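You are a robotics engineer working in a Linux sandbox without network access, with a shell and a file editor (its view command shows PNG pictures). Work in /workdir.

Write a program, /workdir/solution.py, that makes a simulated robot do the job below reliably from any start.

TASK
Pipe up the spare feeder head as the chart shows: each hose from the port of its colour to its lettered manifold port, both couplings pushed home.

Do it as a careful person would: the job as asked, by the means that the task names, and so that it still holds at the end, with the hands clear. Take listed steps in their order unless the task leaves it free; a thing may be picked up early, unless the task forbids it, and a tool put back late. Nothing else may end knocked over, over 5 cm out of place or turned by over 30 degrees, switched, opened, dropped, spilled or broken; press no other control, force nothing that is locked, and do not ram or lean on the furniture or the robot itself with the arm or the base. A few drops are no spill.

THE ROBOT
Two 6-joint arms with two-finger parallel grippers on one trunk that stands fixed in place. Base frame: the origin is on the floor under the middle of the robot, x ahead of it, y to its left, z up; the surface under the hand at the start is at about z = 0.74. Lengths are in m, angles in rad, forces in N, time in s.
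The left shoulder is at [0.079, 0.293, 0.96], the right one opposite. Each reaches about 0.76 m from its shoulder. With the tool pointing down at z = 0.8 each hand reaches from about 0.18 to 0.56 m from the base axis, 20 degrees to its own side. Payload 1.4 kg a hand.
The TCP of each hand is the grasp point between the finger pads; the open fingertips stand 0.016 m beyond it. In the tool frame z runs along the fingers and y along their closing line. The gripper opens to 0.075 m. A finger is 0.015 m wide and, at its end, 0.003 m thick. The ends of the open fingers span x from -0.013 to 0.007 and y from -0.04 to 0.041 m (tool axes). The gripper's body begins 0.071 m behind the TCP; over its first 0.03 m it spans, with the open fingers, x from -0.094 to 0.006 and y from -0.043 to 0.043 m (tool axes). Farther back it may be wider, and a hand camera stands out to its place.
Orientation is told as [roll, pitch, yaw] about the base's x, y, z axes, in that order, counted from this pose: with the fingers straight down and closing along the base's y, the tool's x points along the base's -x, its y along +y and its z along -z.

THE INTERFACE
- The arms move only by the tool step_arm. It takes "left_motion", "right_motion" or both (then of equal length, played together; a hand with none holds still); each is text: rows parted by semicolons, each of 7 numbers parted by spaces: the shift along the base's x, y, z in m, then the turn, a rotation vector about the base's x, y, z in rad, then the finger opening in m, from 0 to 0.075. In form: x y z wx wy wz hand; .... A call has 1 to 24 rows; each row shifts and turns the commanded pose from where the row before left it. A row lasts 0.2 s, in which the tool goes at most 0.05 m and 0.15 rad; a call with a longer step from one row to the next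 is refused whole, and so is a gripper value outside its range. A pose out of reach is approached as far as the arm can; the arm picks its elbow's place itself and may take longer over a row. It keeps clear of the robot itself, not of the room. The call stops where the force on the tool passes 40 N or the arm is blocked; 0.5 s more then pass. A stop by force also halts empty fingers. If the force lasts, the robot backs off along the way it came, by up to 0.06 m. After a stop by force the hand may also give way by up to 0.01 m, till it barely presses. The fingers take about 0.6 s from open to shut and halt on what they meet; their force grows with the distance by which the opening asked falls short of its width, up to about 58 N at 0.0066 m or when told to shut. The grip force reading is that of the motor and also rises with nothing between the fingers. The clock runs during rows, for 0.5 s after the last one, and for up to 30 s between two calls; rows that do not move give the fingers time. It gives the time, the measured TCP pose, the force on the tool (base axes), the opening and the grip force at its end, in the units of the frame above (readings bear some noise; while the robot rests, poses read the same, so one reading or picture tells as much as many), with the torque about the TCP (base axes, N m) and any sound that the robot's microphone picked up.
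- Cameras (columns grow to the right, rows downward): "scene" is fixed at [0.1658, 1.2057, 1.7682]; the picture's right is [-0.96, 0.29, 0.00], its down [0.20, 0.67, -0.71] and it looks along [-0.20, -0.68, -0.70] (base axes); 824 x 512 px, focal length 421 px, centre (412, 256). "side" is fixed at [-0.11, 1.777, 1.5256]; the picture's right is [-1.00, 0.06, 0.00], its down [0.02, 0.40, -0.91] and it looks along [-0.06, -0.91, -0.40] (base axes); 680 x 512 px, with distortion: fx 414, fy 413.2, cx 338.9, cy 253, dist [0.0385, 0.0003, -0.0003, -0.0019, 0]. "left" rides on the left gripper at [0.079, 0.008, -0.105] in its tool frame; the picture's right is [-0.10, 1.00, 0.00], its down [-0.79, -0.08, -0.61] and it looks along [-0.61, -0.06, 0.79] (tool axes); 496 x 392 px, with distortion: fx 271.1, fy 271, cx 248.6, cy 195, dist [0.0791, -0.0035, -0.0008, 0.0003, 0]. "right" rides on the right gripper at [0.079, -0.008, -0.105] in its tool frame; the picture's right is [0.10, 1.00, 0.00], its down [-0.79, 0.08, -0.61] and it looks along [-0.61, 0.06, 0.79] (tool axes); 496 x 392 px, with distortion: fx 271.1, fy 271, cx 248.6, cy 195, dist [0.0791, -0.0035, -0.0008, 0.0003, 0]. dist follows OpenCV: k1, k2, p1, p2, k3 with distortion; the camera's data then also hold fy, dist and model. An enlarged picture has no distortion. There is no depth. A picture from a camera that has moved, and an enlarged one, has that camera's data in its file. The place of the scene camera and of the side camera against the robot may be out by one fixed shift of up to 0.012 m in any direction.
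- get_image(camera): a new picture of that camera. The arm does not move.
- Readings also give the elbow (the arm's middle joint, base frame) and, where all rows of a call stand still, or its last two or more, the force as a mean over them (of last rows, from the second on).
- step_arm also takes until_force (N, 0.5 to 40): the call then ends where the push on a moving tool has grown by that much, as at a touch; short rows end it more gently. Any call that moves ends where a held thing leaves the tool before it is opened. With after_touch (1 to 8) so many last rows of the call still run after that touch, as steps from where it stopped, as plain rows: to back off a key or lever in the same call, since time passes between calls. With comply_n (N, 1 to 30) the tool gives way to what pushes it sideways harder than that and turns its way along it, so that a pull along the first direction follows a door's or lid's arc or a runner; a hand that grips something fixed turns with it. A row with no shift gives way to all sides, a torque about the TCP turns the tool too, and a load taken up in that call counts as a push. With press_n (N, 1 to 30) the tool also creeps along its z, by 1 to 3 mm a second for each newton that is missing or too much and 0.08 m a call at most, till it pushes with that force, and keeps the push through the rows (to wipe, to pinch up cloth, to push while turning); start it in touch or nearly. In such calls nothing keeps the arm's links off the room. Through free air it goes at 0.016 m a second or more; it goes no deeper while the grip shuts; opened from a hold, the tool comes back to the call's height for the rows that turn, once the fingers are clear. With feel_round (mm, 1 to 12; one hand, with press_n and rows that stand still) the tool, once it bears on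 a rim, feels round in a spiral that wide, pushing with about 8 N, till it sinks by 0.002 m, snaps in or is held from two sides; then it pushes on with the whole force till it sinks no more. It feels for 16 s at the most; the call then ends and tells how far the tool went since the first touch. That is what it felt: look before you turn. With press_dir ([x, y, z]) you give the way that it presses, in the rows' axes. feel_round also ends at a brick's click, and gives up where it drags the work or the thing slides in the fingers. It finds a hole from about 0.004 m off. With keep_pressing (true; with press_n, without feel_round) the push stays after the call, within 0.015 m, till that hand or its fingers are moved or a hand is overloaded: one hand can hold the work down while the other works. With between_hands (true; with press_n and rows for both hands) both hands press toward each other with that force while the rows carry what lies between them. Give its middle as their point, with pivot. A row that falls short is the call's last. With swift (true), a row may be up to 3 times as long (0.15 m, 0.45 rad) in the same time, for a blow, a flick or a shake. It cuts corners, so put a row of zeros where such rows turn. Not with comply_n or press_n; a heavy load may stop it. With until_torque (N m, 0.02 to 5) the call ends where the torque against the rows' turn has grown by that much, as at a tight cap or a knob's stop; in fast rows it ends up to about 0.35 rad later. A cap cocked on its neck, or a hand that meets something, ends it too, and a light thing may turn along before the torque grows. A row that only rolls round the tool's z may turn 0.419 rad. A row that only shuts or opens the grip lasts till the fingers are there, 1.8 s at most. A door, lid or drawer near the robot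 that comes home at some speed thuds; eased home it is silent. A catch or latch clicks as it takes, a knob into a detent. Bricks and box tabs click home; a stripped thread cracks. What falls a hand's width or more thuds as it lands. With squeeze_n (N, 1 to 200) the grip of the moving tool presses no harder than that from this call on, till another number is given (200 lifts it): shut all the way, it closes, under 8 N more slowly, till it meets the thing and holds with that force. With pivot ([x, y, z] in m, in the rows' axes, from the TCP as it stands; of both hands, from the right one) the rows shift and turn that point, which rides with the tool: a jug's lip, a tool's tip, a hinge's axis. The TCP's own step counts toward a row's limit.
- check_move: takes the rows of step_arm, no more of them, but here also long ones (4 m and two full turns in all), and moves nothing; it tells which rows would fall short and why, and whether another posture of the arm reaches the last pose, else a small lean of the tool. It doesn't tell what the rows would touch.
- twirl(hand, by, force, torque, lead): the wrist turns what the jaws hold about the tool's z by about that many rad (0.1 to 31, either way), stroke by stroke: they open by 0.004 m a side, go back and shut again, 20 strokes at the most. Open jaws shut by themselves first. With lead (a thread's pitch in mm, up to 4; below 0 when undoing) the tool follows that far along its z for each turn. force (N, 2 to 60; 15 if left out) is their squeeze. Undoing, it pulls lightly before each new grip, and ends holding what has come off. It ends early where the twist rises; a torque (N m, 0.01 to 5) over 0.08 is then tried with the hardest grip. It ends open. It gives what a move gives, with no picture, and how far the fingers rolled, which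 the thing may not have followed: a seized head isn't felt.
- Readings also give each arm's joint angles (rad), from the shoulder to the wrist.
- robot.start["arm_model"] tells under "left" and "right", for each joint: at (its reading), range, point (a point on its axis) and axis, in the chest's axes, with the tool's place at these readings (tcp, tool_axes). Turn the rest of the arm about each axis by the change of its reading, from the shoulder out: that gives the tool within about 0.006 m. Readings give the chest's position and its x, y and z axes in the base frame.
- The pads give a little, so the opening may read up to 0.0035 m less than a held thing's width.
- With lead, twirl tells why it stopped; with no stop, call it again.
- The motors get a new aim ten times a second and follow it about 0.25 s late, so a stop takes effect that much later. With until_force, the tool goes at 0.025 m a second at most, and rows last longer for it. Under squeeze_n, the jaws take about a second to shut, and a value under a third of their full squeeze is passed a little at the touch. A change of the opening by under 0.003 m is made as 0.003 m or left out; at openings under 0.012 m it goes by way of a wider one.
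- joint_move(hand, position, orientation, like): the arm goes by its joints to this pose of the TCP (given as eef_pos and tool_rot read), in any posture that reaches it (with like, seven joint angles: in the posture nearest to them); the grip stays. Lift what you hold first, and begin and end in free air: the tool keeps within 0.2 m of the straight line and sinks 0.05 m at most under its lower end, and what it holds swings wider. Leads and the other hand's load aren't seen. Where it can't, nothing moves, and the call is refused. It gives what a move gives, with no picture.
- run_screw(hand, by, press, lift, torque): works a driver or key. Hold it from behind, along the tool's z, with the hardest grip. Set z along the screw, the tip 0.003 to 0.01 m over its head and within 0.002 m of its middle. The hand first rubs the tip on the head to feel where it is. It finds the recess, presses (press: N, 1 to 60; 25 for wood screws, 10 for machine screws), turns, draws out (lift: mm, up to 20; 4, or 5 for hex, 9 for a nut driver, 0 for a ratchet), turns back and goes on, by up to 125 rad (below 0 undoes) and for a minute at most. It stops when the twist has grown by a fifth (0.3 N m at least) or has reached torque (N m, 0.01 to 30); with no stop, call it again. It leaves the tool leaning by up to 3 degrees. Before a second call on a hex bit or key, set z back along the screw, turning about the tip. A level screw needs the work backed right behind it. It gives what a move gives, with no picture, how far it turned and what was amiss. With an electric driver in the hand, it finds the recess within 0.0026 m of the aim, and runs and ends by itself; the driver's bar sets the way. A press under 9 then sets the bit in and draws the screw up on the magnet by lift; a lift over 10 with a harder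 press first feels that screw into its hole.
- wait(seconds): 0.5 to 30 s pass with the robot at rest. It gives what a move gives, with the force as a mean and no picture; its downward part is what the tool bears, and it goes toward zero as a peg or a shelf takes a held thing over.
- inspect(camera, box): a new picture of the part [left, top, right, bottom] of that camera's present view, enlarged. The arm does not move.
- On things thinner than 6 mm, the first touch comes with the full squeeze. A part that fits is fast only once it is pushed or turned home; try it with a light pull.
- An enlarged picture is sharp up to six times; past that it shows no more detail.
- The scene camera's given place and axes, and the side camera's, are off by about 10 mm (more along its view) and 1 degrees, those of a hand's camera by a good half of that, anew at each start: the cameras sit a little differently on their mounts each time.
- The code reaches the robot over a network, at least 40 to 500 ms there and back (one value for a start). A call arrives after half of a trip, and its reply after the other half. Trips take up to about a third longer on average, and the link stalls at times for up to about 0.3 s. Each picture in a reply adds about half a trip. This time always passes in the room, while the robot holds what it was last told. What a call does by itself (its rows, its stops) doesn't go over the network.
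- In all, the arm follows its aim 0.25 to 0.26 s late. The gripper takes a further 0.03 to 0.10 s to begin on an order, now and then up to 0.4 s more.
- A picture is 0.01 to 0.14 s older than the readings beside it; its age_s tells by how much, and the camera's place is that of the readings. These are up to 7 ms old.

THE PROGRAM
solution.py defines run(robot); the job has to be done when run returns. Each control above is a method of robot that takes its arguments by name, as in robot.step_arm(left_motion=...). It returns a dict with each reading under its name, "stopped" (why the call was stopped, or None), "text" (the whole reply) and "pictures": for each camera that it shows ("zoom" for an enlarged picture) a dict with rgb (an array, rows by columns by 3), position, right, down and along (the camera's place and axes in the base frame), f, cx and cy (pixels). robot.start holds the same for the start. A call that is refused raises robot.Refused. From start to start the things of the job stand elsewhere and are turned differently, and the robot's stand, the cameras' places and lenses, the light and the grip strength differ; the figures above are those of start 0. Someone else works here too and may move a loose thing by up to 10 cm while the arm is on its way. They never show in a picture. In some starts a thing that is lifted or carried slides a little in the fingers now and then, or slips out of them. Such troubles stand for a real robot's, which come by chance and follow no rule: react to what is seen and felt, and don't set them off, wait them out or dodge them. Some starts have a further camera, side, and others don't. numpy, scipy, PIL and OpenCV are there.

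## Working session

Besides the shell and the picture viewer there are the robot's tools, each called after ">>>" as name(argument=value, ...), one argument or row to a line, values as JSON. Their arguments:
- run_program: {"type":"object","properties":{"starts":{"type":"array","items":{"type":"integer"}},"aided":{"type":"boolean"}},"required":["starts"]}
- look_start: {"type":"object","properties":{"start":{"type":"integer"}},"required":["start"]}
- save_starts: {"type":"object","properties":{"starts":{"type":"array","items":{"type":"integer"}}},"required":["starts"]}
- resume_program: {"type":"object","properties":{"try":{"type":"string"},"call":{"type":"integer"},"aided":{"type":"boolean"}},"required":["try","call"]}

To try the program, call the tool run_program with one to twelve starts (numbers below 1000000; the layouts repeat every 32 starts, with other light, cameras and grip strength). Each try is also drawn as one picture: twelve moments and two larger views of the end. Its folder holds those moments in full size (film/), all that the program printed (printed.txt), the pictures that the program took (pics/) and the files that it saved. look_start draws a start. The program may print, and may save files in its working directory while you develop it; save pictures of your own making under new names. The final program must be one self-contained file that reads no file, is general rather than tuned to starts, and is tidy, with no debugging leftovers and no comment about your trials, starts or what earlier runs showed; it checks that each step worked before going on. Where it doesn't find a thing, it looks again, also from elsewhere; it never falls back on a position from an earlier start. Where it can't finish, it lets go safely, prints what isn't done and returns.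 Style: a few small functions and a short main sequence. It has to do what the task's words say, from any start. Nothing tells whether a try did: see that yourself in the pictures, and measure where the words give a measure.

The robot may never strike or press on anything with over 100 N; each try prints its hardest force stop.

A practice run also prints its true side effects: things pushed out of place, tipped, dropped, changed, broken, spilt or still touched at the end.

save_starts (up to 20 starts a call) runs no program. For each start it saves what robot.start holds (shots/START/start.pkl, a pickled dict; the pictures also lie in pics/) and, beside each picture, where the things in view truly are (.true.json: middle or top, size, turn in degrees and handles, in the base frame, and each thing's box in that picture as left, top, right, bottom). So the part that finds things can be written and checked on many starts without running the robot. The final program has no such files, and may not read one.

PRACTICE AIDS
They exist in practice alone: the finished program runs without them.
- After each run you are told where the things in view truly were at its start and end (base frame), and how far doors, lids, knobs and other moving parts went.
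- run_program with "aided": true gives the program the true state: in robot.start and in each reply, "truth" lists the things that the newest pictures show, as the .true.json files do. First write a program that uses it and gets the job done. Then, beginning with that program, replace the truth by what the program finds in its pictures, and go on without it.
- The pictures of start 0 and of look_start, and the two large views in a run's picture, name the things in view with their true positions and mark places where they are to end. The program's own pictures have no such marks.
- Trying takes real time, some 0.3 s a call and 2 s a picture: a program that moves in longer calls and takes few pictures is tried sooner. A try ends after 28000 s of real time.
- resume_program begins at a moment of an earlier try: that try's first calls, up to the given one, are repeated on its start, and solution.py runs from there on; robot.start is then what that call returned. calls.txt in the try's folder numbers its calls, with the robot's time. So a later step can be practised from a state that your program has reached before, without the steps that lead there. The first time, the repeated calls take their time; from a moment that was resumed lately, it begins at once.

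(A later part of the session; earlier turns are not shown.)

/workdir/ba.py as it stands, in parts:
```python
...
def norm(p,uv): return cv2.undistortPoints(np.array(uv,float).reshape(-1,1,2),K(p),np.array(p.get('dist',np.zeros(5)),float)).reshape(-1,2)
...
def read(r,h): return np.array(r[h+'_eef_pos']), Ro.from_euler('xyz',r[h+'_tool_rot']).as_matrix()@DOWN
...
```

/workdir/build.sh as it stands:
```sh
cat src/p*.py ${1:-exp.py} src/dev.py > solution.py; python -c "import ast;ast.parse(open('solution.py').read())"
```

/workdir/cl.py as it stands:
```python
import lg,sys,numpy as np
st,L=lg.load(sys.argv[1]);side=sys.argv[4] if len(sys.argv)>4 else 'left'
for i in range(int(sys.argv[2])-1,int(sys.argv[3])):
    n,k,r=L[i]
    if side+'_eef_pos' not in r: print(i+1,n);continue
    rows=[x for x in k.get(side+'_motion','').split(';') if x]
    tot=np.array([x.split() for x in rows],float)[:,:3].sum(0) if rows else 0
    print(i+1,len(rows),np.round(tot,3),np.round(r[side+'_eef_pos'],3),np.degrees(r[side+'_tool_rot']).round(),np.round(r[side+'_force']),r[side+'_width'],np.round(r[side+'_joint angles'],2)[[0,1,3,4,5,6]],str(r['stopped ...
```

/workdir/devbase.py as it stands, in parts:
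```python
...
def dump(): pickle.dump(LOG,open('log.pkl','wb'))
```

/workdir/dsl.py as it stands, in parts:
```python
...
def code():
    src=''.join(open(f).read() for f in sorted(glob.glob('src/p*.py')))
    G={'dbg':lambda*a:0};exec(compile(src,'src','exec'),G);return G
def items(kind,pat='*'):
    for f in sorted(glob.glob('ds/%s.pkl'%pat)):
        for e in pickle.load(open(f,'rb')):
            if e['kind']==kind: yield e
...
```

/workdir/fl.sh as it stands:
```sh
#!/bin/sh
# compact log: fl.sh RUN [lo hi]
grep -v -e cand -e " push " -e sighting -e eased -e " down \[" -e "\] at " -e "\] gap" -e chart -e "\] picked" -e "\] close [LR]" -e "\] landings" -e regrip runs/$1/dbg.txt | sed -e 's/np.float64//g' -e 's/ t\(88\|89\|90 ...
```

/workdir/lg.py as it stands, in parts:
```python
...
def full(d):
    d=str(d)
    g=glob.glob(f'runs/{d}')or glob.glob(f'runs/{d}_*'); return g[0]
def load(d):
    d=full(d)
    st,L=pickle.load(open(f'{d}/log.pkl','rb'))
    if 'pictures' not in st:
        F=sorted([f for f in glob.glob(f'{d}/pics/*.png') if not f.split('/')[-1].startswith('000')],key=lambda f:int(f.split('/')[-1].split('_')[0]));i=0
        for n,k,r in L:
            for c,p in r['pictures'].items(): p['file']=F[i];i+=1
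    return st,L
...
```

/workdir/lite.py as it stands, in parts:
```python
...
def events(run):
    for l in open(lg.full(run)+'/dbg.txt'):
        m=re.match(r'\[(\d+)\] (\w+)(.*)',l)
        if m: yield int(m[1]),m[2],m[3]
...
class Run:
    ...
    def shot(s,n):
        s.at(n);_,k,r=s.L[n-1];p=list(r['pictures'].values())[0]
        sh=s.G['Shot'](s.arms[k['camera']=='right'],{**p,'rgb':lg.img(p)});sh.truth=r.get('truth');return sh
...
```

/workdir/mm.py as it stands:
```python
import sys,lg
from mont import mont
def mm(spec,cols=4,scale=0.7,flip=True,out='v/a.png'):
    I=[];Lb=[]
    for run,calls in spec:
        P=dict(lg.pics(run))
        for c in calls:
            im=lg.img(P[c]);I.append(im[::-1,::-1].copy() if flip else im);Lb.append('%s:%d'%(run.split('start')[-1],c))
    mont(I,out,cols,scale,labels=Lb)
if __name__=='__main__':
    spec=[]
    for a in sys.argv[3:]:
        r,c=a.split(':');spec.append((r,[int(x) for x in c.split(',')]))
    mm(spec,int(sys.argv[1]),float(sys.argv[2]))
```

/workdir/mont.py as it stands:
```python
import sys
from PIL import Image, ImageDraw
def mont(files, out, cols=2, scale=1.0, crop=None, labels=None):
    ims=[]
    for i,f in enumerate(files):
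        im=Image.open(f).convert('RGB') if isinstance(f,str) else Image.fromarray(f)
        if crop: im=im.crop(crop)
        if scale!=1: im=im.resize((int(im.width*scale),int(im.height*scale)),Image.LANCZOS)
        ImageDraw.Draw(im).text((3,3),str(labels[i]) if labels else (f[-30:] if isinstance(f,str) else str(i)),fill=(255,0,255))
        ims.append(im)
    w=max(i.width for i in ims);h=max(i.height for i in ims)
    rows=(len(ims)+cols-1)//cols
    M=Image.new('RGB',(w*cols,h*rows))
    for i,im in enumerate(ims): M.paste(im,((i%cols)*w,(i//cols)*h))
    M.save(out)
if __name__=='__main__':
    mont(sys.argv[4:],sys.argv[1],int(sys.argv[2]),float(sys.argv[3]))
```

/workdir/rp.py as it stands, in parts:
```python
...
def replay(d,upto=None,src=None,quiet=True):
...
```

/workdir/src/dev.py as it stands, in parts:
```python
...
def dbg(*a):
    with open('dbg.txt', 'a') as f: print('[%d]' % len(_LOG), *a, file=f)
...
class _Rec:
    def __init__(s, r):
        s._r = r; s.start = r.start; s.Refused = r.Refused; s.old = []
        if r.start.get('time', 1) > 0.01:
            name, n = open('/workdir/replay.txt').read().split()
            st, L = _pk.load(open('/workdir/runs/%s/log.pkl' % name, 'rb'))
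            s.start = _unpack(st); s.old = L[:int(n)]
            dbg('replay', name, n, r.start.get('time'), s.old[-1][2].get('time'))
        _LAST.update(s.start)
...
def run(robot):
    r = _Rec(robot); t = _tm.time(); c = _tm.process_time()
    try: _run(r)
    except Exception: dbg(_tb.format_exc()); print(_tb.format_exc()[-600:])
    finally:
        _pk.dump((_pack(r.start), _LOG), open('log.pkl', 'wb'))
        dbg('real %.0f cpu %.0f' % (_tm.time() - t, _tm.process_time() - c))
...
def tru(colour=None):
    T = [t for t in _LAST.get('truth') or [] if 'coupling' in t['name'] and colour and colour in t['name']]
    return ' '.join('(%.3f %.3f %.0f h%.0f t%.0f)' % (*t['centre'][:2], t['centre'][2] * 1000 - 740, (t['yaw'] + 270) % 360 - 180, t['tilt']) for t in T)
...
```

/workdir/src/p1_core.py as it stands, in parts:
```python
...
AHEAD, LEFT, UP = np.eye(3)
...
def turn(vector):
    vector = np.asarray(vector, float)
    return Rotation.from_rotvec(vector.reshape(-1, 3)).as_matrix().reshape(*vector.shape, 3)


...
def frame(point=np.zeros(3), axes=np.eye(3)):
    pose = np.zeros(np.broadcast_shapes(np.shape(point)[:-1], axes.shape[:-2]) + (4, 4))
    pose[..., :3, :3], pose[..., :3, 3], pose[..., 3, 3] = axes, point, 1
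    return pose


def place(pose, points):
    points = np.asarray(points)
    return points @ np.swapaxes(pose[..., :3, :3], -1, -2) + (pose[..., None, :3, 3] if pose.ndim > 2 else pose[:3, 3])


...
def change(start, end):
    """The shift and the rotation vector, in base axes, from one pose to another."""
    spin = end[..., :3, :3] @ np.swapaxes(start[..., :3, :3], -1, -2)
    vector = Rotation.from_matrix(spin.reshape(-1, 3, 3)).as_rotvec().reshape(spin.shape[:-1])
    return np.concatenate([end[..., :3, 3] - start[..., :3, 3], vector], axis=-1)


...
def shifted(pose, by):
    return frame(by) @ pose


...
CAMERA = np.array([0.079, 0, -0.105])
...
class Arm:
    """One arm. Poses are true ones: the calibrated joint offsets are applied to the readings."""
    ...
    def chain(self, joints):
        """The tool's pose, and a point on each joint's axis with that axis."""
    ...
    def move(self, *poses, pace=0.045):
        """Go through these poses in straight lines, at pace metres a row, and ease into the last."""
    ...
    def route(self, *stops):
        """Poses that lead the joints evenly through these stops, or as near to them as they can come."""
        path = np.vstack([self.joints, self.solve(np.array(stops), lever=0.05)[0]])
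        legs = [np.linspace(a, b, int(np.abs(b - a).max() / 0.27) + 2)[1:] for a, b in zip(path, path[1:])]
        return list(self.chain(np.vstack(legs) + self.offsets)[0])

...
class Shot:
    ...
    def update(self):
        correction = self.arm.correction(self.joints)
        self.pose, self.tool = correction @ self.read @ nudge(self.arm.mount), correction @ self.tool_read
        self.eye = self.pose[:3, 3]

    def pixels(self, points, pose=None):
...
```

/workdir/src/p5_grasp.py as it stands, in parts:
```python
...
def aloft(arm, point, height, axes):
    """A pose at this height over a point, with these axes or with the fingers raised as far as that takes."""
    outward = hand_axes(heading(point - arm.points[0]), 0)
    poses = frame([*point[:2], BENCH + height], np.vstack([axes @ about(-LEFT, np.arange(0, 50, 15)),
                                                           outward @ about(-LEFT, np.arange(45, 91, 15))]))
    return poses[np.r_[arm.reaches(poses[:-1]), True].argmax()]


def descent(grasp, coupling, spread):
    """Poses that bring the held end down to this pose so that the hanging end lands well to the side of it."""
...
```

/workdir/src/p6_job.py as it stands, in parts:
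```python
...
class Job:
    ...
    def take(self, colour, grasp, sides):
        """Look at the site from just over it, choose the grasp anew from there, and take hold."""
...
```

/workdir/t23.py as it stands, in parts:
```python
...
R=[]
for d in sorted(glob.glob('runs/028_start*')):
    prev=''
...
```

```bash
cd /workdir && cat > t31.py <<'E'
import lg,glob,sys,numpy as np,re
for d in sorted(glob.glob('runs/%s_start*'%sys.argv[1])):
    st,L=lg.load(d[5:]);prev=st
    if d.endswith('start0'): print(st['arm_model']['left']['range'])
    for i,(n,k,r) in enumerate(L):
        if 'left_eef_pos' not in r: continue
        for side in('left','right'):
            if side+'_motion' in k:
                rows=np.array([x.split() for x in k[side+'_motion'].split(';')],float)
                miss=np.array(r[side+'_eef_pos'])-prev[side+'_eef_pos']-rows[:,:3].sum(0)
                if np.linalg.norm(miss)>0.015 and not r['stopped'] and np.abs(r[side+'_force']).max()<7 and np.abs(prev[side+'_force']).max()<7:
                    t=re.sub(r'\s+',' ',r['text']); m=re.search(r'[^.]*(short|reach|clear)[^.]*',t)
                    print(d.split('start')[1],i+1,side[0],len(rows),miss.round(3),np.round(r[side+'_eef_pos'],2),np.round(r[side+'_joint angles'],2)[[0,1,3,4,5,6]],m[0][:110] if m else '')
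        prev=r
E
python t31.py 028 > /tmp/a.txt; wc -l /tmp/a.txt; head -1 /tmp/a.txt; grep -v " 24 \[" /tmp/a.txt | awk 'NR>1' | grep -E "short|reach|clear" | cut -c1-200 | head -40; grep -v " 24 \[" /tmp/a.txt | grep -v -c -E "short|reach|clear"
```

```text
42 /tmp/a.txt
[[-2.58309, 3.01942], [-1.53589, 2.05949], [0.0, 0.0], [0.03491, 3.05433], [-1.53589, 1.53589], [0.03491, 3.10669], [-2.05949, 2.05949]]
1 170 r 21 [-0.003  0.021  0.035] [ 0.32 -0.04  0.8 ] [ 0.91  0.3   2.41 -0.21  1.97  0.61] 2121] right hand out of reach, approached as far as the arm can: row 9 (row 9: the arm would meet the robot'
1 172 r 7 [ 0.     0.001 -0.069] [ 0.32 -0.04  0.8 ] [ 0.91  0.3   2.41 -0.2   1.97  0.62] 2122] right hand out of reach, approached as far as the arm can: row 1 (row 1: the arm would meet the robot's
1 622 l 19 [ 0.041 -0.027  0.029] [0.31 0.11 0.79] [ 0.7   0.17  2.67 -0.39  1.71  0.21] 2201] left hand out of reach, approached as far as the arm can: row 10 (row 10: the arm would meet the robot's
1 624 l 7 [-0.002  0.001 -0.061] [0.3  0.11 0.8 ] [ 0.7   0.12  2.66 -0.3   1.7   0.21] 2218] left hand out of reach, approached as far as the arm can: row 1 (row 1: the arm would meet the robot's b
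14 591 l 23 [ 0.027 -0.04   0.02 ] [0.31 0.11 0.78] [0.7  0.31 2.34 0.18 1.8  0.61] 2109] left hand out of reach, approached as far as the arm can: row 13 (row 13: the arm would meet the robot's
14 605 l 22 [0.008 0.024 0.028] [0.32 0.11 0.79] [0.74 0.25 2.41 0.07 1.93 0.67] 216] left hand out of reach, approached as far as the arm can: row 15 (row 15: the arm would meet the robot's 
14 607 l 7 [ 0.    -0.    -0.069] [0.32 0.11 0.79] [0.74 0.25 2.41 0.07 1.94 0.67] 216] left hand out of reach, approached as far as the arm can: row 1 (row 1: the arm would meet the robot's bo
15 114 l 20 [0.004 0.013 0.024] [0.31 0.21 0.79] [ 0.36  0.07  2.69 -0.13  1.66  0.23] 2229] left hand out of reach, approached as far as the arm can: row 13 (row 13: the arm would meet the robot's
15 116 l 7 [ 0.   -0.   -0.07] [0.31 0.21 0.79] [ 0.36  0.07  2.69 -0.14  1.67  0.23] 2231] left hand out of reach, approached as far as the arm can: row 1 (row 1: the arm would meet the robot's b
15 362 l 18 [-0.009  0.001  0.033] [0.31 0.27 0.8 ] [ 0.22 -0.01  2.71 -0.01  1.88  0.64] 2238] left hand out of reach, approached as far as the arm can: row 12 (row 12: the arm would meet the robot's
15 512 l 18 [-0.009  0.     0.03 ] [0.31 0.27 0.79] [ 0.22  0.    2.71 -0.01  1.89  0.65] 224] left hand out of reach, approached as far as the arm can: row 12 (row 12: the arm would meet the robot's 
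15 641 l 20 [0.006 0.019 0.031] [0.32 0.21 0.8 ] [ 0.28  0.02  2.72 -0.17  1.56  0.33] 2241] left hand out of reach, approached as far as the arm can: row 13 (row 13: the arm would meet the robot's
18 430 l 23 [ 0.001 -0.008  0.024] [0.29 0.31 0.79] [-0.14 -0.02  2.75  0.03  1.27 -0.71] 2241] left hand out of reach, approached as far as the arm can: row 14 (row 14: the arm would meet the robot's
22 167 l 10 [0.    0.001 0.026] [0.3  0.36 0.82] [-0.3  -0.2   2.77  0.01  1.36 -0.47] 219] left hand out of reach, approached as far as the arm can: row 6 (row 6: the arm would meet the robot's bo
22 168 l 9 [-0.     0.001  0.046] [0.3  0.36 0.82] [-0.3  -0.2   2.77  0.01  1.36 -0.47] 219] left hand out of reach, approached as far as the arm can: row 1 (row 1: the arm would meet the robot's bo
3 105 l 7 [-0.    -0.001 -0.037] [0.42 0.24 1.3 ] [0.23 0.26 0.35 1.47 1.77 0.16] 2149] left hand out of reach, approached as far as the arm can: row 2 (row 2: the arm can't take that pose fro
7 223 l 16 [ 0.032 -0.003  0.019] [0.31 0.25 0.78] [ 0.36  0.1   2.67 -0.01  1.96  0.73] 223] left hand out of reach, approached as far as the arm can: row 8 (row 8: the arm would meet the robot's bo
7 225 l 7 [ 0.     0.001 -0.061] [0.31 0.25 0.79] [0.35 0.06 2.66 0.04 1.96 0.72] 2239] left hand out of reach, approached as far as the arm can: row 1 (row 1: the arm would meet the robot's b
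8 417 l 20 [ 0.02  -0.014  0.033] [0.31 0.28 0.79] [ 0.07  0.04  2.68 -0.03  1.62  0.13] 2242] left hand out of reach, approached as far as the arm can: row 12 (row 12: the arm would meet the robot's
8 428 l 19 [0.001 0.015 0.019] [0.27 0.28 0.78] [-0.04  0.04  2.73  0.09  1.24 -0.7 ] 224] left hand out of reach, approached as far as the arm can: row 11 (row 11: the arm would meet the robot's 
8 442 l 20 [ 0.02  -0.014  0.034] [0.31 0.28 0.79] [ 0.07  0.03  2.69 -0.04  1.62  0.13] 224] left hand out of reach, approached as far as the arm can: row 12 (row 12: the arm would meet the robot's 
8 464 l 20 [0.024 0.056 0.015] [0.3  0.23 0.77] [ 0.25  0.12  2.7  -0.12  1.46 -0.16] 2219] left hand out of reach, approached as far as the arm can: row 11 (row 11: the arm would meet the robot's
8 466 l 7 [ 0.    -0.    -0.065] [0.29 0.23 0.78] [ 0.25  0.09  2.7  -0.09  1.46 -0.15] 2229] left hand out of reach, approached as far as the arm can: row 1 (row 1: the arm would meet the robot's b
16
```

```bash
cd /workdir && cat > t32.py <<'E'
from lite import *
G=dsl.code();globals().update({k:v for k,v in G.items() if k[0]!='_' and k not in('run',)})
import glob
rows=[]
for d in sorted(glob.glob('runs/02[78]_start*')):
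    st,L=lg.load(d[5:]);rb=types.SimpleNamespace(start=st);A={h:Arm(rb,h) for h in('left','right')}
    for i,(n,k,r) in enumerate(L):
        for side,a in A.items():
            if side+'_motion' in k:
                a.take(r);t,p,ax=a.chain(a.joints);m=[1,a.sign,1]
                bad="meet the robot's" in r['text'] and 'row 1:' in r['text']
                some="meet the robot's" in r['text']
                if some and not bad: continue
                rows.append([bad,*(p[3]*m),*(p[4]*m),*(place(t,CAMERA)*m),*(t[:3,3]*m),a.joints[2]])
                if bad and len(rows)<3000: txt=r['text']
R=np.array(rows);pickle.dump(R,open('/tmp/R.pkl','wb'))
print(txt[txt.index('hand out of'):][:400]);print(p)
print(R[R[:,0]>0][:,1:].round(2))
g=R[R[:,0]==0]
import matplotlib
E
python t32.py 2>&1 | tail -40
```

```text
Traceback (most recent call last):
  File "/workdir/t32.py", line 17, in <module>
    print(txt[txt.index('hand out of'):][:400]);print(p)
          ^^^
NameError: name 'txt' is not defined
```

```bash
cd /workdir && python - <<'E'
import lg
st,L=lg.load('028_start15');t=L[115][2]['text'];print(t[t.index('out of reach')-12:][:500])
E
sed -i "s/bad=\"meet the robot's\" in r\['text'\] and 'row 1:' in r\['text'\]/bad=\"row 1: the arm would meet\" in r['text'] and 'pose'!=''/; s/some=\"meet the robot's\" in r\['text'\]/some='would meet' in r['text']/" t32.py; sed -i '/^print(txt/d; /import matplotlib/d' t32.py; python t32.py 2>&1 | tail -40
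```

```text
]
left hand out of reach, approached as far as the arm can: row 1 (row 1: the arm would meet the robot's body; short by 0.024 m and 0.0 rad)
right_eef_pos: [0.2268, -0.4861, 1.0022]
right_tool_rot: [-0.01, -0.15, -0.634]
right_force: [0.4, -0.3, 1.1]
right_moment: [0.04, -0.04, 0.01]
right_width: 0.0
right_finger_force: 40.4
right_joint angles: [-0.819, -0.054, 0.0, 1.775, 1.271, 1.553, -0.183]
right_elbow: [0.0641, -0.3041, 1.224]
left joints allow a turn about the tool's z of: [2.443, 0.0]
che
[[0.22 0.1  1.02 0.26 0.04 0.98 0.19 0.06 0.83 0.32 0.04 0.8  2.41]
 [0.21 0.18 1.01 0.27 0.13 0.98 0.19 0.17 0.83 0.3  0.11 0.8  2.66]
 [0.24 0.13 1.03 0.29 0.09 0.97 0.19 0.11 0.84 0.31 0.11 0.79 2.41]
 [0.23 0.23 1.02 0.3  0.21 0.97 0.19 0.23 0.84 0.31 0.21 0.79 2.69]
 [0.2  0.34 1.05 0.27 0.37 1.   0.18 0.38 0.86 0.3  0.36 0.82 2.77]
 [0.2  0.38 1.04 0.26 0.42 1.   0.16 0.37 0.87 0.27 0.41 0.81 2.72]
 [0.24 0.23 1.02 0.3  0.21 0.97 0.2  0.19 0.84 0.31 0.25 0.79 2.66]
 [0.24 0.25 1.01 0.3  0.24 0.96 0.19 0.28 0.84 0.29 0.23 0.78 2.7 ]]
```

```bash
cd /workdir && cat > t33.py <<'E'
import pickle,numpy as np,cv2
R=pickle.load(open('/tmp/R.pkl','rb'))
ims=[]
for c in (1,4,7):
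    im=np.full((500,400,3),255,np.uint8)
    for v in np.arange(0,0.6,0.1):
        cv2.line(im,(int(v*1000),0),(int(v*1000),500),(220,220,220));cv2.line(im,(0,int(v*1000)),(400,int(v*1000)),(220,220,220))
    for r in R[np.argsort(R[:,0])]:
        low=r[12]<0.86
        cv2.circle(im,(int(r[c]*1000),int((r[c+1]+0.1)*1000)),4 if r[0] else 2,(0,0,255) if r[0] else (255,0,0) if low else (0,160,0),-1)
    ims.append(im)
cv2.imwrite('v/a.png',np.hstack(ims))
g=R[R[:,0]==0];print(np.sort(g[:,13])[-40:].round(2))
E
python t33.py
```

```text
[2.7  2.7  2.7  2.7  2.7  2.7  2.71 2.71 2.71 2.71 2.71 2.71 2.71 2.71
 2.71 2.71 2.71 2.72 2.72 2.72 2.72 2.73 2.73 2.73 2.73 2.73 2.73 2.74
 2.74 2.75 2.75 2.76 2.76 2.76 2.77 2.77 2.78 2.78 2.82 2.82]
```

View /workdir/v/a.png

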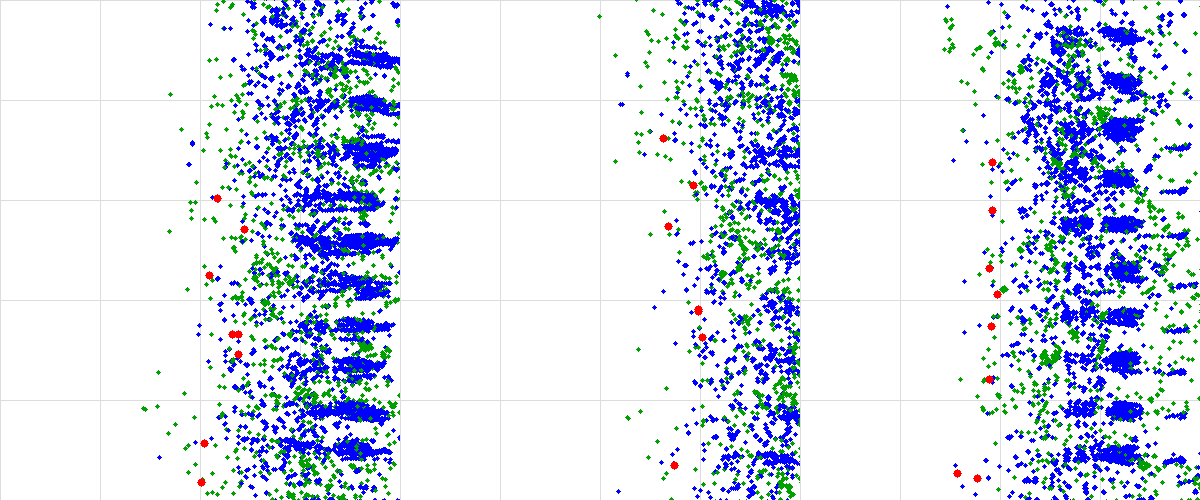

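```bash
cd /workdir && python cl.py 028_start0 178 184; python cl.py 028_start8 370 376; python mm.py 3 0.9 028_start0:183 028_start8:375 028_start18:382,398,411,423; ls runs/028_start0/ runs/028_start0/film | head -30
```

```text
178 24 [-0.204 -0.    -0.475] [ 0.312 -0.133  0.822] [  3. -34. -64.] [-1. -0. -1.] 0.016 [ 1.06  0.66  1.66  0.22  1.6  -0.04]  
179 7 [ 0.005 -0.03  -0.048] [ 0.316 -0.162  0.773] [  3. -34. -64.] [-0.  2.  0.] 0.016 [ 1.08  0.85  1.54  0.16  1.61 -0.03]  
180 2 [0. 0. 0.] [ 0.317 -0.164  0.772] [  3. -34. -64.] [ 1.  1. -0.] 0.0319 [ 1.08  0.86  1.53  0.16  1.61 -0.03]  
181 7 [-0.    0.    0.07] [ 0.315 -0.163  0.839] [  3. -34. -64.] [-1.  1. -1.] 0.0319 [ 1.08  0.73  1.46  0.36  1.61 -0.03]  
182 15 [-0.061  0.051  0.136] [ 0.255 -0.112  0.977] [  1. -12. -39.] [ 0. -1. -1.] 0.03 [1.13 0.8  0.69 1.46 1.68 0.44]  
183 get_image
184 24 [-0.03   0.602  0.022] [0.418 0.184 1.007] [  2. -10.  -7.] [ 1.  0. -1.] 0.0241 [0.32 0.43 1.17 1.36 1.64 0.2 ] stopped in row 12 (left hand): the held thing left the tool; thud
370 24 [-0.105  0.165 -0.439] [0.384 0.423 0.831] [ -4. -29.   4.] [ 0. -1.  0.] 0.016 [-0.44  0.22  2.25  0.21  1.34 -0.32]  
371 8 [ 0.02   0.021 -0.07 ] [0.403 0.444 0.759] [ -3. -27.   5.] [-2.  0.  0.] 0.016 [-0.46  0.52  2.17  0.03  1.35 -0.34]  
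372 2 [0. 0. 0.] [0.403 0.443 0.759] [ -3. -27.   5.] [-0.  0.  1.] 0.0322 [-0.46  0.52  2.17  0.03  1.35 -0.34]  
373 7 [0.   0.   0.07] [0.405 0.444 0.828] [ -3. -27.   5.] [-1. -1. -1.] 0.0322 [-0.46  0.34  2.09  0.29  1.35 -0.34]  
374 15 [-0.049 -0.008  0.156] [0.355 0.436 0.985] [ 1.  3. 19.] [-2. -1. -2.] 0.0302 [-0.41  0.43  1.29  1.48  1.59 -0.08]  
375 get_image
376 14 [ 0.032 -0.088 -0.14 ] [0.386 0.348 0.845] [-12. -26.  62.] [1. 0. 0.] 0.0342 [-0.12  0.09  2.34  0.27  1.81  0.86]  thud
runs/028_start0/:
calls.txt
dbg.txt
film
film.png
log.pkl
pics
printed.txt
solution.py

runs/028_start0/film:
00_0s.png
01_56s.png
02_99s.png
03_168s.png
04_275s.png
05_429s.png
06_599s.png
07_825s.png
08_1019s.png
09_1253s.png
10_1476s.png
11_1747s.png
```

View /workdir/v/a.png

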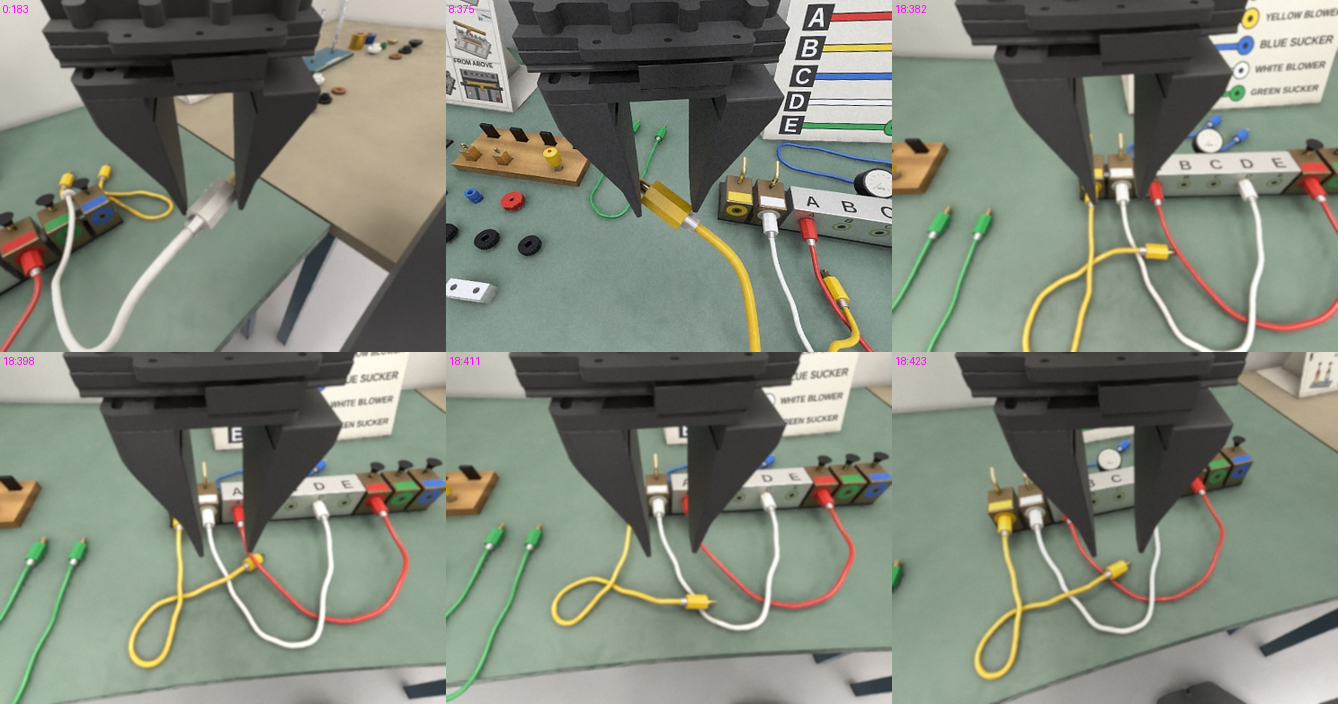

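```bash
cd /workdir
./fl.sh 028_start30 51 84; python - <<'E'
s=open('/workdir/src/dev.py').read()
s=s.replace("""            name, n = open('/workdir/replay.txt').read().split()
            st, L = _pk.load(open('/workdir/runs/%s/log.pkl' % name, 'rb'))
""","""            for line in open('/workdir/replay.txt'):
                name, n = line.split()
                st, L = _pk.load(open('/workdir/runs/%s/log.pkl' % name, 'rb'))
                if abs(next(e[2]['time'] for e in L[int(n) - 1::-1] if 'time' in e[2]) - r.start['time']) < 0.3: break
""")
open('/workdir/src/dev.py','w').write(s)
E
cat > exp.py <<'E'

def carry_hose(grasp, coupling, spread, *then):
    arm, start, stops = grasp.arm, grasp.arm.pose, descent(grasp, coupling, spread)
    height = max(0.56 - 0.8 * grasp.site.behind, 0.37)
    ascent = [aloft(arm, start[:3, 3], part * height, start[:3, :3]) for part in (0.3, 0.5, 0.75, 1)]
    over = aloft(arm, stops[0][:3, 3], height, stops[0][:3, :3])
    arm.move(shifted(start, UP * 0.04), *arm.route(*ascent, over), pace=0.03)
    def peek(tag):
        r = arm.robot.get_image(camera='scene')
        dbg(tag, r.get('time'), arm.read[:3, 3].round(3), (np.degrees(arm.reply['left_tool_rot'])).round(), tru('red'))
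    for i in range(8): peek('top')
    for i in range(3):
        arm.robot.wait(seconds=1); peek('waited')
    a = arm.pose
    for s in stops:
        for f in (0.5, 1):
            arm.move(*arm.route(frame(a[:3, 3] + f * (s[:3, 3] - a[:3, 3]), turn(f * change(a, s)[3:]) @ a[:3, :3])), pace=0.025); peek('stop')
        a = s
    arm.move(*then, pace=0.025); peek('end')
    raise SystemExit
E
sed -i 's/except Exception: dbg(_tb.format_exc()); print(_tb.format_exc()\[-600:\])/except BaseException: dbg(_tb.format_exc()); print(_tb.format_exc()[-60:])/' src/dev.py; printf '028_start3 71\n028_start30 59\n' > replay.txt; sh build.sh; grep -h picked runs/028_start30/dbg.txt | head -1
```

```text
[53] find red L c.11 s.025 [.525 .549] h-24 +1 PLUG (.576 .587 8 h-26) (.550 .533 8 h-26)
[59] spread .75 [.3799 .3185]
[65] sight fit .70 hold [2.4 .4 -1.5 -.3 -.2 .2]
[82] find red None (.543 .352 63 h19 t77) (.467 .133 40 h-1)
[84] find red None (.543 .352 63 h19 t77) (.467 .133 40 h-1)
[59] picked 0.0158 (0.576 0.587 8 h-26 t90) (0.549 0.531 9 h-28 t90)
```

>>> resume_program(
  try="028_start3",
  call=71,
  aided=true,
)

```text
start 3: the program ran to its end; ended at 153 s after 0 calls; force stops 0; side effects: red hose a is still touched; picture: runs/029_start3/film.png
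truly, at the start (base frame, m): green hose middle [0.549, 0.568, 0.744]; green coupling middle [0.676, 0.539, 0.748], turned -121.0 degrees; green coupling middle [0.645, 0.488, 0.748], turned -121.0 degrees; red hose middle [0.56, 0.391, 0.744]; red coupling middle [0.632, 0.388, 0.748], turned -51.0 degrees; red coupling middle [0.67, 0.342, 0.748], turned -51.0 degrees; blue hose middle [0.594, 0.135, 0.744]; blue coupling middle [0.646, 0.023, 0.748], turned -163.0 degrees; blue coupling middle [0.589, 0.005, 0.748], turned -163.0 degrees; yellow hose middle [0.478, -0.099, 0.744]; yellow coupling middle [0.612, -0.104, 0.748], turned -125.0 degrees; yellow coupling middle [0.577, -0.153, 0.748], turned -125.0 degrees; white hose middle [0.376, -0.245, 0.744]; white coupling middle [0.501, -0.219, 0.748], turned -92.0 degrees; white coupling middle [0.499, -0.279, 0.748], turned -92.0 degrees; end cone middle [0.483, -0.605, 0.751], turned -90.0 degrees
truly, at the end (base frame, m): green hose middle [0.55, 0.567, 0.744]; green coupling middle [0.676, 0.539, 0.748], turned -121.0 degrees; green coupling middle [0.647, 0.487, 0.748], turned -121.0 degrees; red hose middle [0.368, 0.445, 0.746]; red coupling middle [0.432, 0.433, 0.749], turned -49.0 degrees; red coupling middle [0.487, 0.437, 0.748], turned -34.0 degrees; blue hose middle [0.594, 0.135, 0.744]; blue coupling middle [0.646, 0.023, 0.748], turned -163.0 degrees; blue coupling middle [0.589, 0.005, 0.748], turned -163.0 degrees; yellow hose middle [0.478, -0.099, 0.744]; yellow coupling middle [0.612, -0.104, 0.748], turned -125.0 degrees; yellow coupling middle [0.577, -0.153, 0.748], turned -125.0 degrees; white hose middle [0.376, -0.245, 0.744]; white coupling middle [0.501, -0.219, 0.748],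 turned -92.0 degrees; white coupling middle [0.499, -0.279, 0.748], turned -92.0 degrees; thumb nut middle [0.388, 0.646, 0.748], turned -90.0 degrees

RuntimeError: replay diverged at 60: step_arm vs get_image
```

>>> resume_program(
  try="028_start30",
  call=59,
  aided=true,
)

```text
start 30: the program ran to its end; ended at 176 s after 30 calls; force stops 0; side effects: red hose b is still touched; picture: runs/030_start30/film.png
truly, at the start (base frame, m): green hose middle [0.539, 0.528, 0.749]; green coupling middle [0.649, 0.583, 0.748], turned -72.0 degrees; green coupling middle [0.668, 0.526, 0.748], turned -72.0 degrees; red hose middle [0.452, 0.614, 0.744]; red coupling middle [0.576, 0.587, 0.748], turned -116.0 degrees; red coupling middle [0.55, 0.533, 0.748], turned -116.0 degrees; blue hose middle [0.589, 0.272, 0.744]; blue coupling middle [0.652, 0.179, 0.748], turned -140.0 degrees; blue coupling middle [0.606, 0.141, 0.748], turned -141.0 degrees; yellow hose middle [0.527, 0.043, 0.77]; yellow coupling middle [0.645, 0.055, 0.749], turned -103.0 degrees; yellow coupling middle [0.639, -0.009, 0.751], turned -102.0 degrees; white hose middle [0.403, -0.097, 0.744]; white coupling middle [0.529, -0.115, 0.748], turned -112.0 degrees; white coupling middle [0.507, -0.171, 0.748], turned -112.0 degrees; end cone middle [0.483, -0.505, 0.751], turned -90.0 degrees
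truly, at the end (base frame, m): green hose middle [0.488, 0.577, 0.744]; green coupling middle [0.608, 0.554, 0.749], turned -111.0 degrees; green coupling middle [0.59, 0.498, 0.749], turned -108.0 degrees; red hose middle [0.291, 0.193, 0.752]; red coupling middle [0.413, 0.276, 0.748], turned -69.0 degrees; red coupling middle [0.408, 0.132, 0.781], turned -91.0 degrees; blue hose middle [0.589, 0.272, 0.744]; blue coupling middle [0.652, 0.179, 0.748], turned -140.0 degrees; blue coupling middle [0.606, 0.141, 0.748], turned -141.0 degrees; yellow hose middle [0.527, 0.043, 0.77]; yellow coupling middle [0.645, 0.055, 0.749], turned -103.0 degrees; yellow coupling middle [0.639, -0.009, 0.751], turned -102.0 degrees; white hose middle [0.403, -0.097, 0.744]; white coupling middle [0.529, -0.115, 0.748], turned -112.0 degrees; white coupling middle [0.507, -0.171, 0.748], turned -112.0 degrees; end cone middle [0.483, -0.505, 0.751], turned -90.0 degrees
", line 1363, in carry_hose
    raise SystemExit
SystemExit
```

```bash
cd /workdir; grep -v -e cand -e sighting runs/030_start30/dbg.txt | cut -c1-170 | tail -32; grep -E "replay|find|close" runs/029_start3/dbg.txt | cut -c1-170; cmp <(sed '/^# ---.*the job/,$d' runs/028_start3/solution.py) <(sed '/^# ---.*the job/,$d' solution.py)
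```

```text
[66] top None [0.527 0.349 1.284] [-19. -81.  37.] (0.451 0.412 138 h-178 t21) (0.544 0.355 541 h19 t139)
[67] top None [0.527 0.349 1.284] [-19. -81.  37.] (0.460 0.369 125 h-174 t12) (0.544 0.355 541 h19 t139)
[68] top None [0.527 0.349 1.284] [-19. -81.  37.] (0.493 0.327 119 h-172 t5) (0.544 0.355 541 h19 t139)
[69] top None [0.527 0.349 1.284] [-19. -81.  37.] (0.498 0.354 120 h-176 t10) (0.544 0.355 541 h19 t139)
[71] waited None [0.527 0.349 1.284] [-19. -81.  37.] (0.462 0.398 132 h-178 t18) (0.544 0.355 541 h19 t139)
[73] waited None [0.527 0.349 1.284] [-19. -81.  37.] (0.485 0.331 120 h-173 t6) (0.544 0.355 541 h19 t139)
[75] waited None [0.527 0.349 1.284] [-19. -81.  37.] (0.476 0.400 131 h-178 t18) (0.544 0.355 541 h19 t139)
[77] stop None [0.527 0.349 1.24 ] [-13. -75.  31.] (0.474 0.369 86 h-179 t13) (0.543 0.354 496 h19 t133)
[79] stop None [0.529 0.347 1.187] [ -9. -67.  28.] (0.461 0.361 37 h179 t12) (0.545 0.352 441 h19 t125)
[81] stop None [0.484 0.323 1.107] [ -8. -59.  26.] (0.434 0.359 22 h138 t35) (0.500 0.329 359 h18 t117)
[83] stop None [0.434 0.301 1.024] [ -5. -51.  24.] (0.423 0.366 15 h93 t61) (0.448 0.308 275 h18 t110)
[85] stop None [0.426 0.222 0.922] [ -4. -42.  14.] (0.420 0.359 9 h45 t87) (0.441 0.229 172 h9 t100)
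[87] stop None [0.412 0.144 0.814] [ -4. -31.   4.] (0.423 0.296 9 h26 t90) (0.429 0.149 62 h0 t90)
[89] end None [0.391 0.126 0.793] [ -4. -31.   4.] (0.413 0.276 8 h21 t90) (0.408 0.132 41 h-1 t90)
[89] Traceback (most recent call last):
  File "solution.py", line 1406, in run
    try: _run(r)
         ~~~~^^^
  File "solution.py", line 1335, in run
    job.connect(colour)
    ~~~~~~~~~~~^^^^^^^^
  File "solution.py", line 1297, in connect
    if not self.first_end(colour):
           ~~~~~~~~~~~~~~^^^^^^^^
  File "solution.py", line 1255, in first_end
    if carry_hose(grasp, self.ports[index], spread, before(self.ports[index], 0.06)) and self.plug(index):
       ~~~~~~~~~~^^^^^^^^^^^^^^^^^^^^^^^^^^^^^^^^^^^^^^^^^^^^^^^^^^^^^^^^^^^^^^^^^^^
  File "solution.py", line 1363, in carry_hose
    raise SystemExit
SystemExit

[89] real 146 cpu 13
[0] replay 028_start3 71 152.7 152.7
[51] find red [-1, 1] left [0.5615 0.391  0.746 ] L c1.70 s0.270 [0.556 0.436] h116 z[-0.5  0. ] side+1  (0.632 0.388 8 h39 t90) (0.670 0.342 8 h39 t90)
[53] close L c1.70 s0.270 [0.559 0.438] h121 z[-0.5  0. ] side+1 
    if e[0] != n: raise RuntimeError('replay diverged at %d: %s vs %s' % (len(_LOG) + 1, e[0], n))
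RuntimeError: replay diverged at 60: step_arm vs get_image
```

```bash
cd /workdir && cat > t34.py <<'E'
from lite import *
import sys,glob
G=dsl.code();globals().update({k:v for k,v in G.items() if k[0]!='_' and k not in('run',)})
I=[];Lb=[]
for d in sorted(glob.glob('runs/028_start*')):
    ev=list(events(d[5:]));R=None
    for j,(n,k,r) in enumerate(ev):
        if k=='find': f=r
        if k=='close' and 'None' in r:
            R=R or Run(d[5:],G);sh=R.shot(n)
            m=re.search(r's(0\.\d+) \[(.*?)\] h(\S+)',f);p=np.r_[np.array(m[2].split(),float),0.748];px=sh.pixels(p)
            im=np.uint8(sh.rgb).copy();cv2.circle(im,tuple(np.int32(px)),2,(255,0,255),-1)
            im=cv2.getRectSubPix(im,(150,130),tuple(map(float,px)))[::-1,::-1];I.append(cv2.resize(im,None,fx=2,fy=2));Lb.append('%s:%d %s %s'%(d.split('start')[1],n,f.split()[0],m[1][2:]))
            print(Lb[-1],m[2],m[3],[e[2][e[2].index('['):] for e in ev if e[0]==n and e[1]=='cand'][:1])
mont(I,'v/a.png',6,0.85,labels=Lb)
E
python t34.py
```

```text
0:187 white 054  0.393 -0.206 118 []
0:254 white 072 0.343 0.231 26 []
1:207 white 072 0.351 0.25  34 []
1:211 white 025 0.385 0.277 40 ['[0.4098 0.2967] 40.0 1.27 0.59 [4, 1]']
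1:215 white 025 0.384 0.277 39 ['[0.4204 0.306 ] 41.0 1.29 0.5 [6, 1]']
1:362 blue 072 0.655 0.073 -95 []
1:415 blue 025 0.39  0.035 -36 ['[0.4144 0.0139] -33.0 1.27 0.75 [3, 1]']
14:403 green 025  0.393 -0.057 -31 []
19:424 blue 025 0.375 0.026 -30 ['[0.4074 0.0141] -29.0 0.83 0.57 [4, 2]']
19:450 blue 025 0.365 0.002 -37 ['[ 0.4064 -0.0233] -30.0 1.05 0.46 [3, 1]']
19:460 blue 054 0.348 0.021 -41 []
22:243 white 025 0.35  0.239 -84 ['[0.2992 0.3146] 145.0 1.11 0.47 [17, 1]']
22:273 white 025 0.294 0.144 -90 ['[0.2957 0.0976] -83.0 1.3 0.44 [34, 1]']
22:277 white 025 0.294 0.144 -90 ['[0.2933 0.0968] -87.0 1.3 0.47 [33, 1]']
22:623 white 072 0.356 0.199 -44 []
3:113 red 108 0.666 0.252 -48 []
3:482 white 054 0.372 0.138 -39 []
3:488 white 025 0.393 0.124 -53 ['[0.4201 0.0876] -56.0 0.98 0.51 [30, 1]']
7:98 red 025  0.337 -0.067 -114 ['[0.3726 0.0153] 51.0 0.71 0.48 [18, 1]']
8:377 yellow 025 0.451 0.38  52 ['[0.4196 0.4003] 51.0 1.3 0.77 [15, 1]']
```

View /workdir/v/a.png

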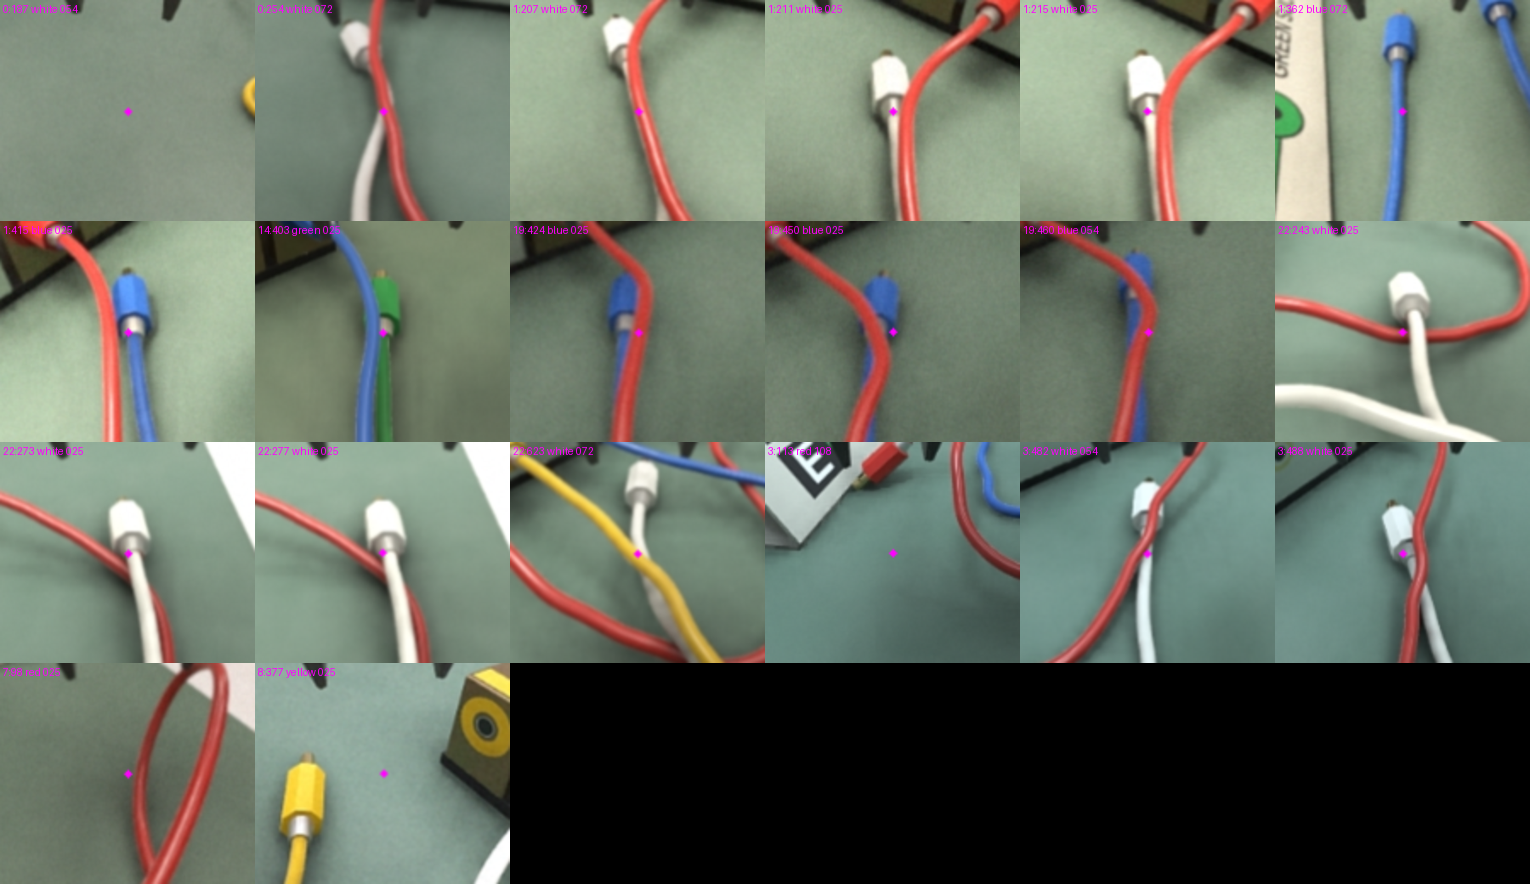

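```bash
cd /workdir && cat > t35.py <<'E'
import re,glob,numpy as np
np.set_printoptions(linewidth=200,suppress=True,precision=1)
for d in sorted(glob.glob('runs/028_start*')):
    out=[];first=False
    for l in open(d+'/dbg.txt'):
        m=re.match(r'\[(\d+)\] (\w+)(.*)',l)
        if not m: continue
        n,k,r=m.groups()
        if k=='close' and 'None' not in r: h=np.radians(float(re.search(r' h(\S+)',r)[1]));D=[]
        if k=='down': D.append(np.array(re.search(r'\[(.*?)\]',r)[1].split(),float))
        if k=='picked': first=True
        if k=='sight' and first:
            first=False;H=np.array(re.search(r'\[(.*)\]',r)[1].split(),float)
            out.append('%.0f/%.0f>%.0f%s'%(D[0][2],D[-1][0]*np.cos(h)+D[-1][1]*np.sin(h),H[0],'P' if H[4]<-10 else ''))
    print(d.split('start')[1],*out)
E
python t35.py; python - <<'E'
import lg
for s in (1,19):
    st,L=lg.load('028_start%d'%s);last=None
    for i,(n,k,r) in enumerate([(0,0,st)]+L):
        for t in r.get('truth') or []:
            if 'chart' in t['name']:
                c=([round(v,3) for v in t['centre']],round(t['yaw']))
                if c!=last: print(s,i,c);last=c
E
grep -h "push 24" runs/028_start*/dbg.txt | grep -c True
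```

```text
0 5/1>8 0/-0>-0 1/-1>1 5/1>9 2/-1>2 3/0>5 1/2>5 3/1>5 1/-0>6P 1/0>6 4/0>2 3/-1>3 -0/-0>-2
1 1/-0>-0 -0/0>2 4/1>7 3/-0>4 2/8>10 0/-0>2 6/1>7 4/0>5 5/-0>-2 4/2>7 2/-1>0 5/2>3 5/1>2 1/1>-0
14 -1/-1>0 0/1>2 -1/-1>10 2/1>5 -0/1>3 6/0>6 -1/1>3 -1/1>-0 2/-1>3 2/0>-0 5/2>2 3/1>7 8/8>10 4/1>5 1/4>1P 6/-0>8 5/2>10 5/0>8
15 2/0>6 -0/0>1 6/1>9 3/1>9 5/0>9 3/0>6 4/8>-4 0/-1>4 -0/1>3 0/1>4 -1/-0>0 1/-0>4 8/-0>11
18 3/1>5 3/-1>0 8/1>10 8/2>7 4/1>4 3/2>2 9/1>7 7/1>7 7/0>7 5/1>7 6/3>8 2/1>13 8/0>8 5/1>6P 6/1>-1P 7/1>8 2/0>2 5/1>6 6/1>3 10/11>8
19 2/-2>2 2/0>5 1/1>4 2/1>3 8/-0>9 6/1>8 3/-1>2 0/1>0 6/0>7 9/0>8 7/0>7 3/1>5P 2/-1>1 5/1>6
22 3/0>5 0/1>4 1/0>-3P 2/-1>8 1/0>7 1/-1>6 1/0>1 3/0>5 2/-0>4 2/1>3 7/12>5 1/0>4 2/0>5 3/6>8 1/-1>2 1/1>9 2/0>8 2/-2>6
26 4/-0>7 -0/2>1 -0/1>-0 0/0>2 1/0>2 0/-1>3 0/1>4 0/0>1 6/11>6 0/-1>3 4/1>6 3/-0>-0
3 -1/1>-0 -1/0>-2 -1/-1>-0P -0/1>2 -2/1>1 -0/2>3 8/2>11 -1/-0>1 -1/-0>1 0/0>-1P 8/1>11 6/1>11 4/-1>7 -1/0>2
30 2/-0>2 1/0>2 2/0>4 1/1>1 1/-0>3 1/-0>5 1/1>8 1/1>9 2/0>7 2/1>7 1/1>8 1/-0>8 1/0>3 0/1>6 1/1>-0 1/1>2 2/1>3 1/0>0
7 -1/-0>1 1/-0>-0 8/-1>9 5/-1>9 3/-1>5 -0/1>-0 3/1>6 -1/0>3 -0/0>0 3/-1>4 -0/1>-0 6/1>5
8 4/-1>-1 -0/1>-1 7/-1>9 4/0>6 2/9>5 -1/0>-1 7/0>10 7/-0>9 4/0>9 3/1>7 -1/0>0 -0/3>9 -0/0>-0P -1/1>1 0/1>4 3/1>9 2/1>6 0/0>0 4/0>10 5/0>9
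1 14 ([0.797, 0.087, 0.873], -87)
19 14 ([0.803, 0.084, 0.873], -83)
0
```

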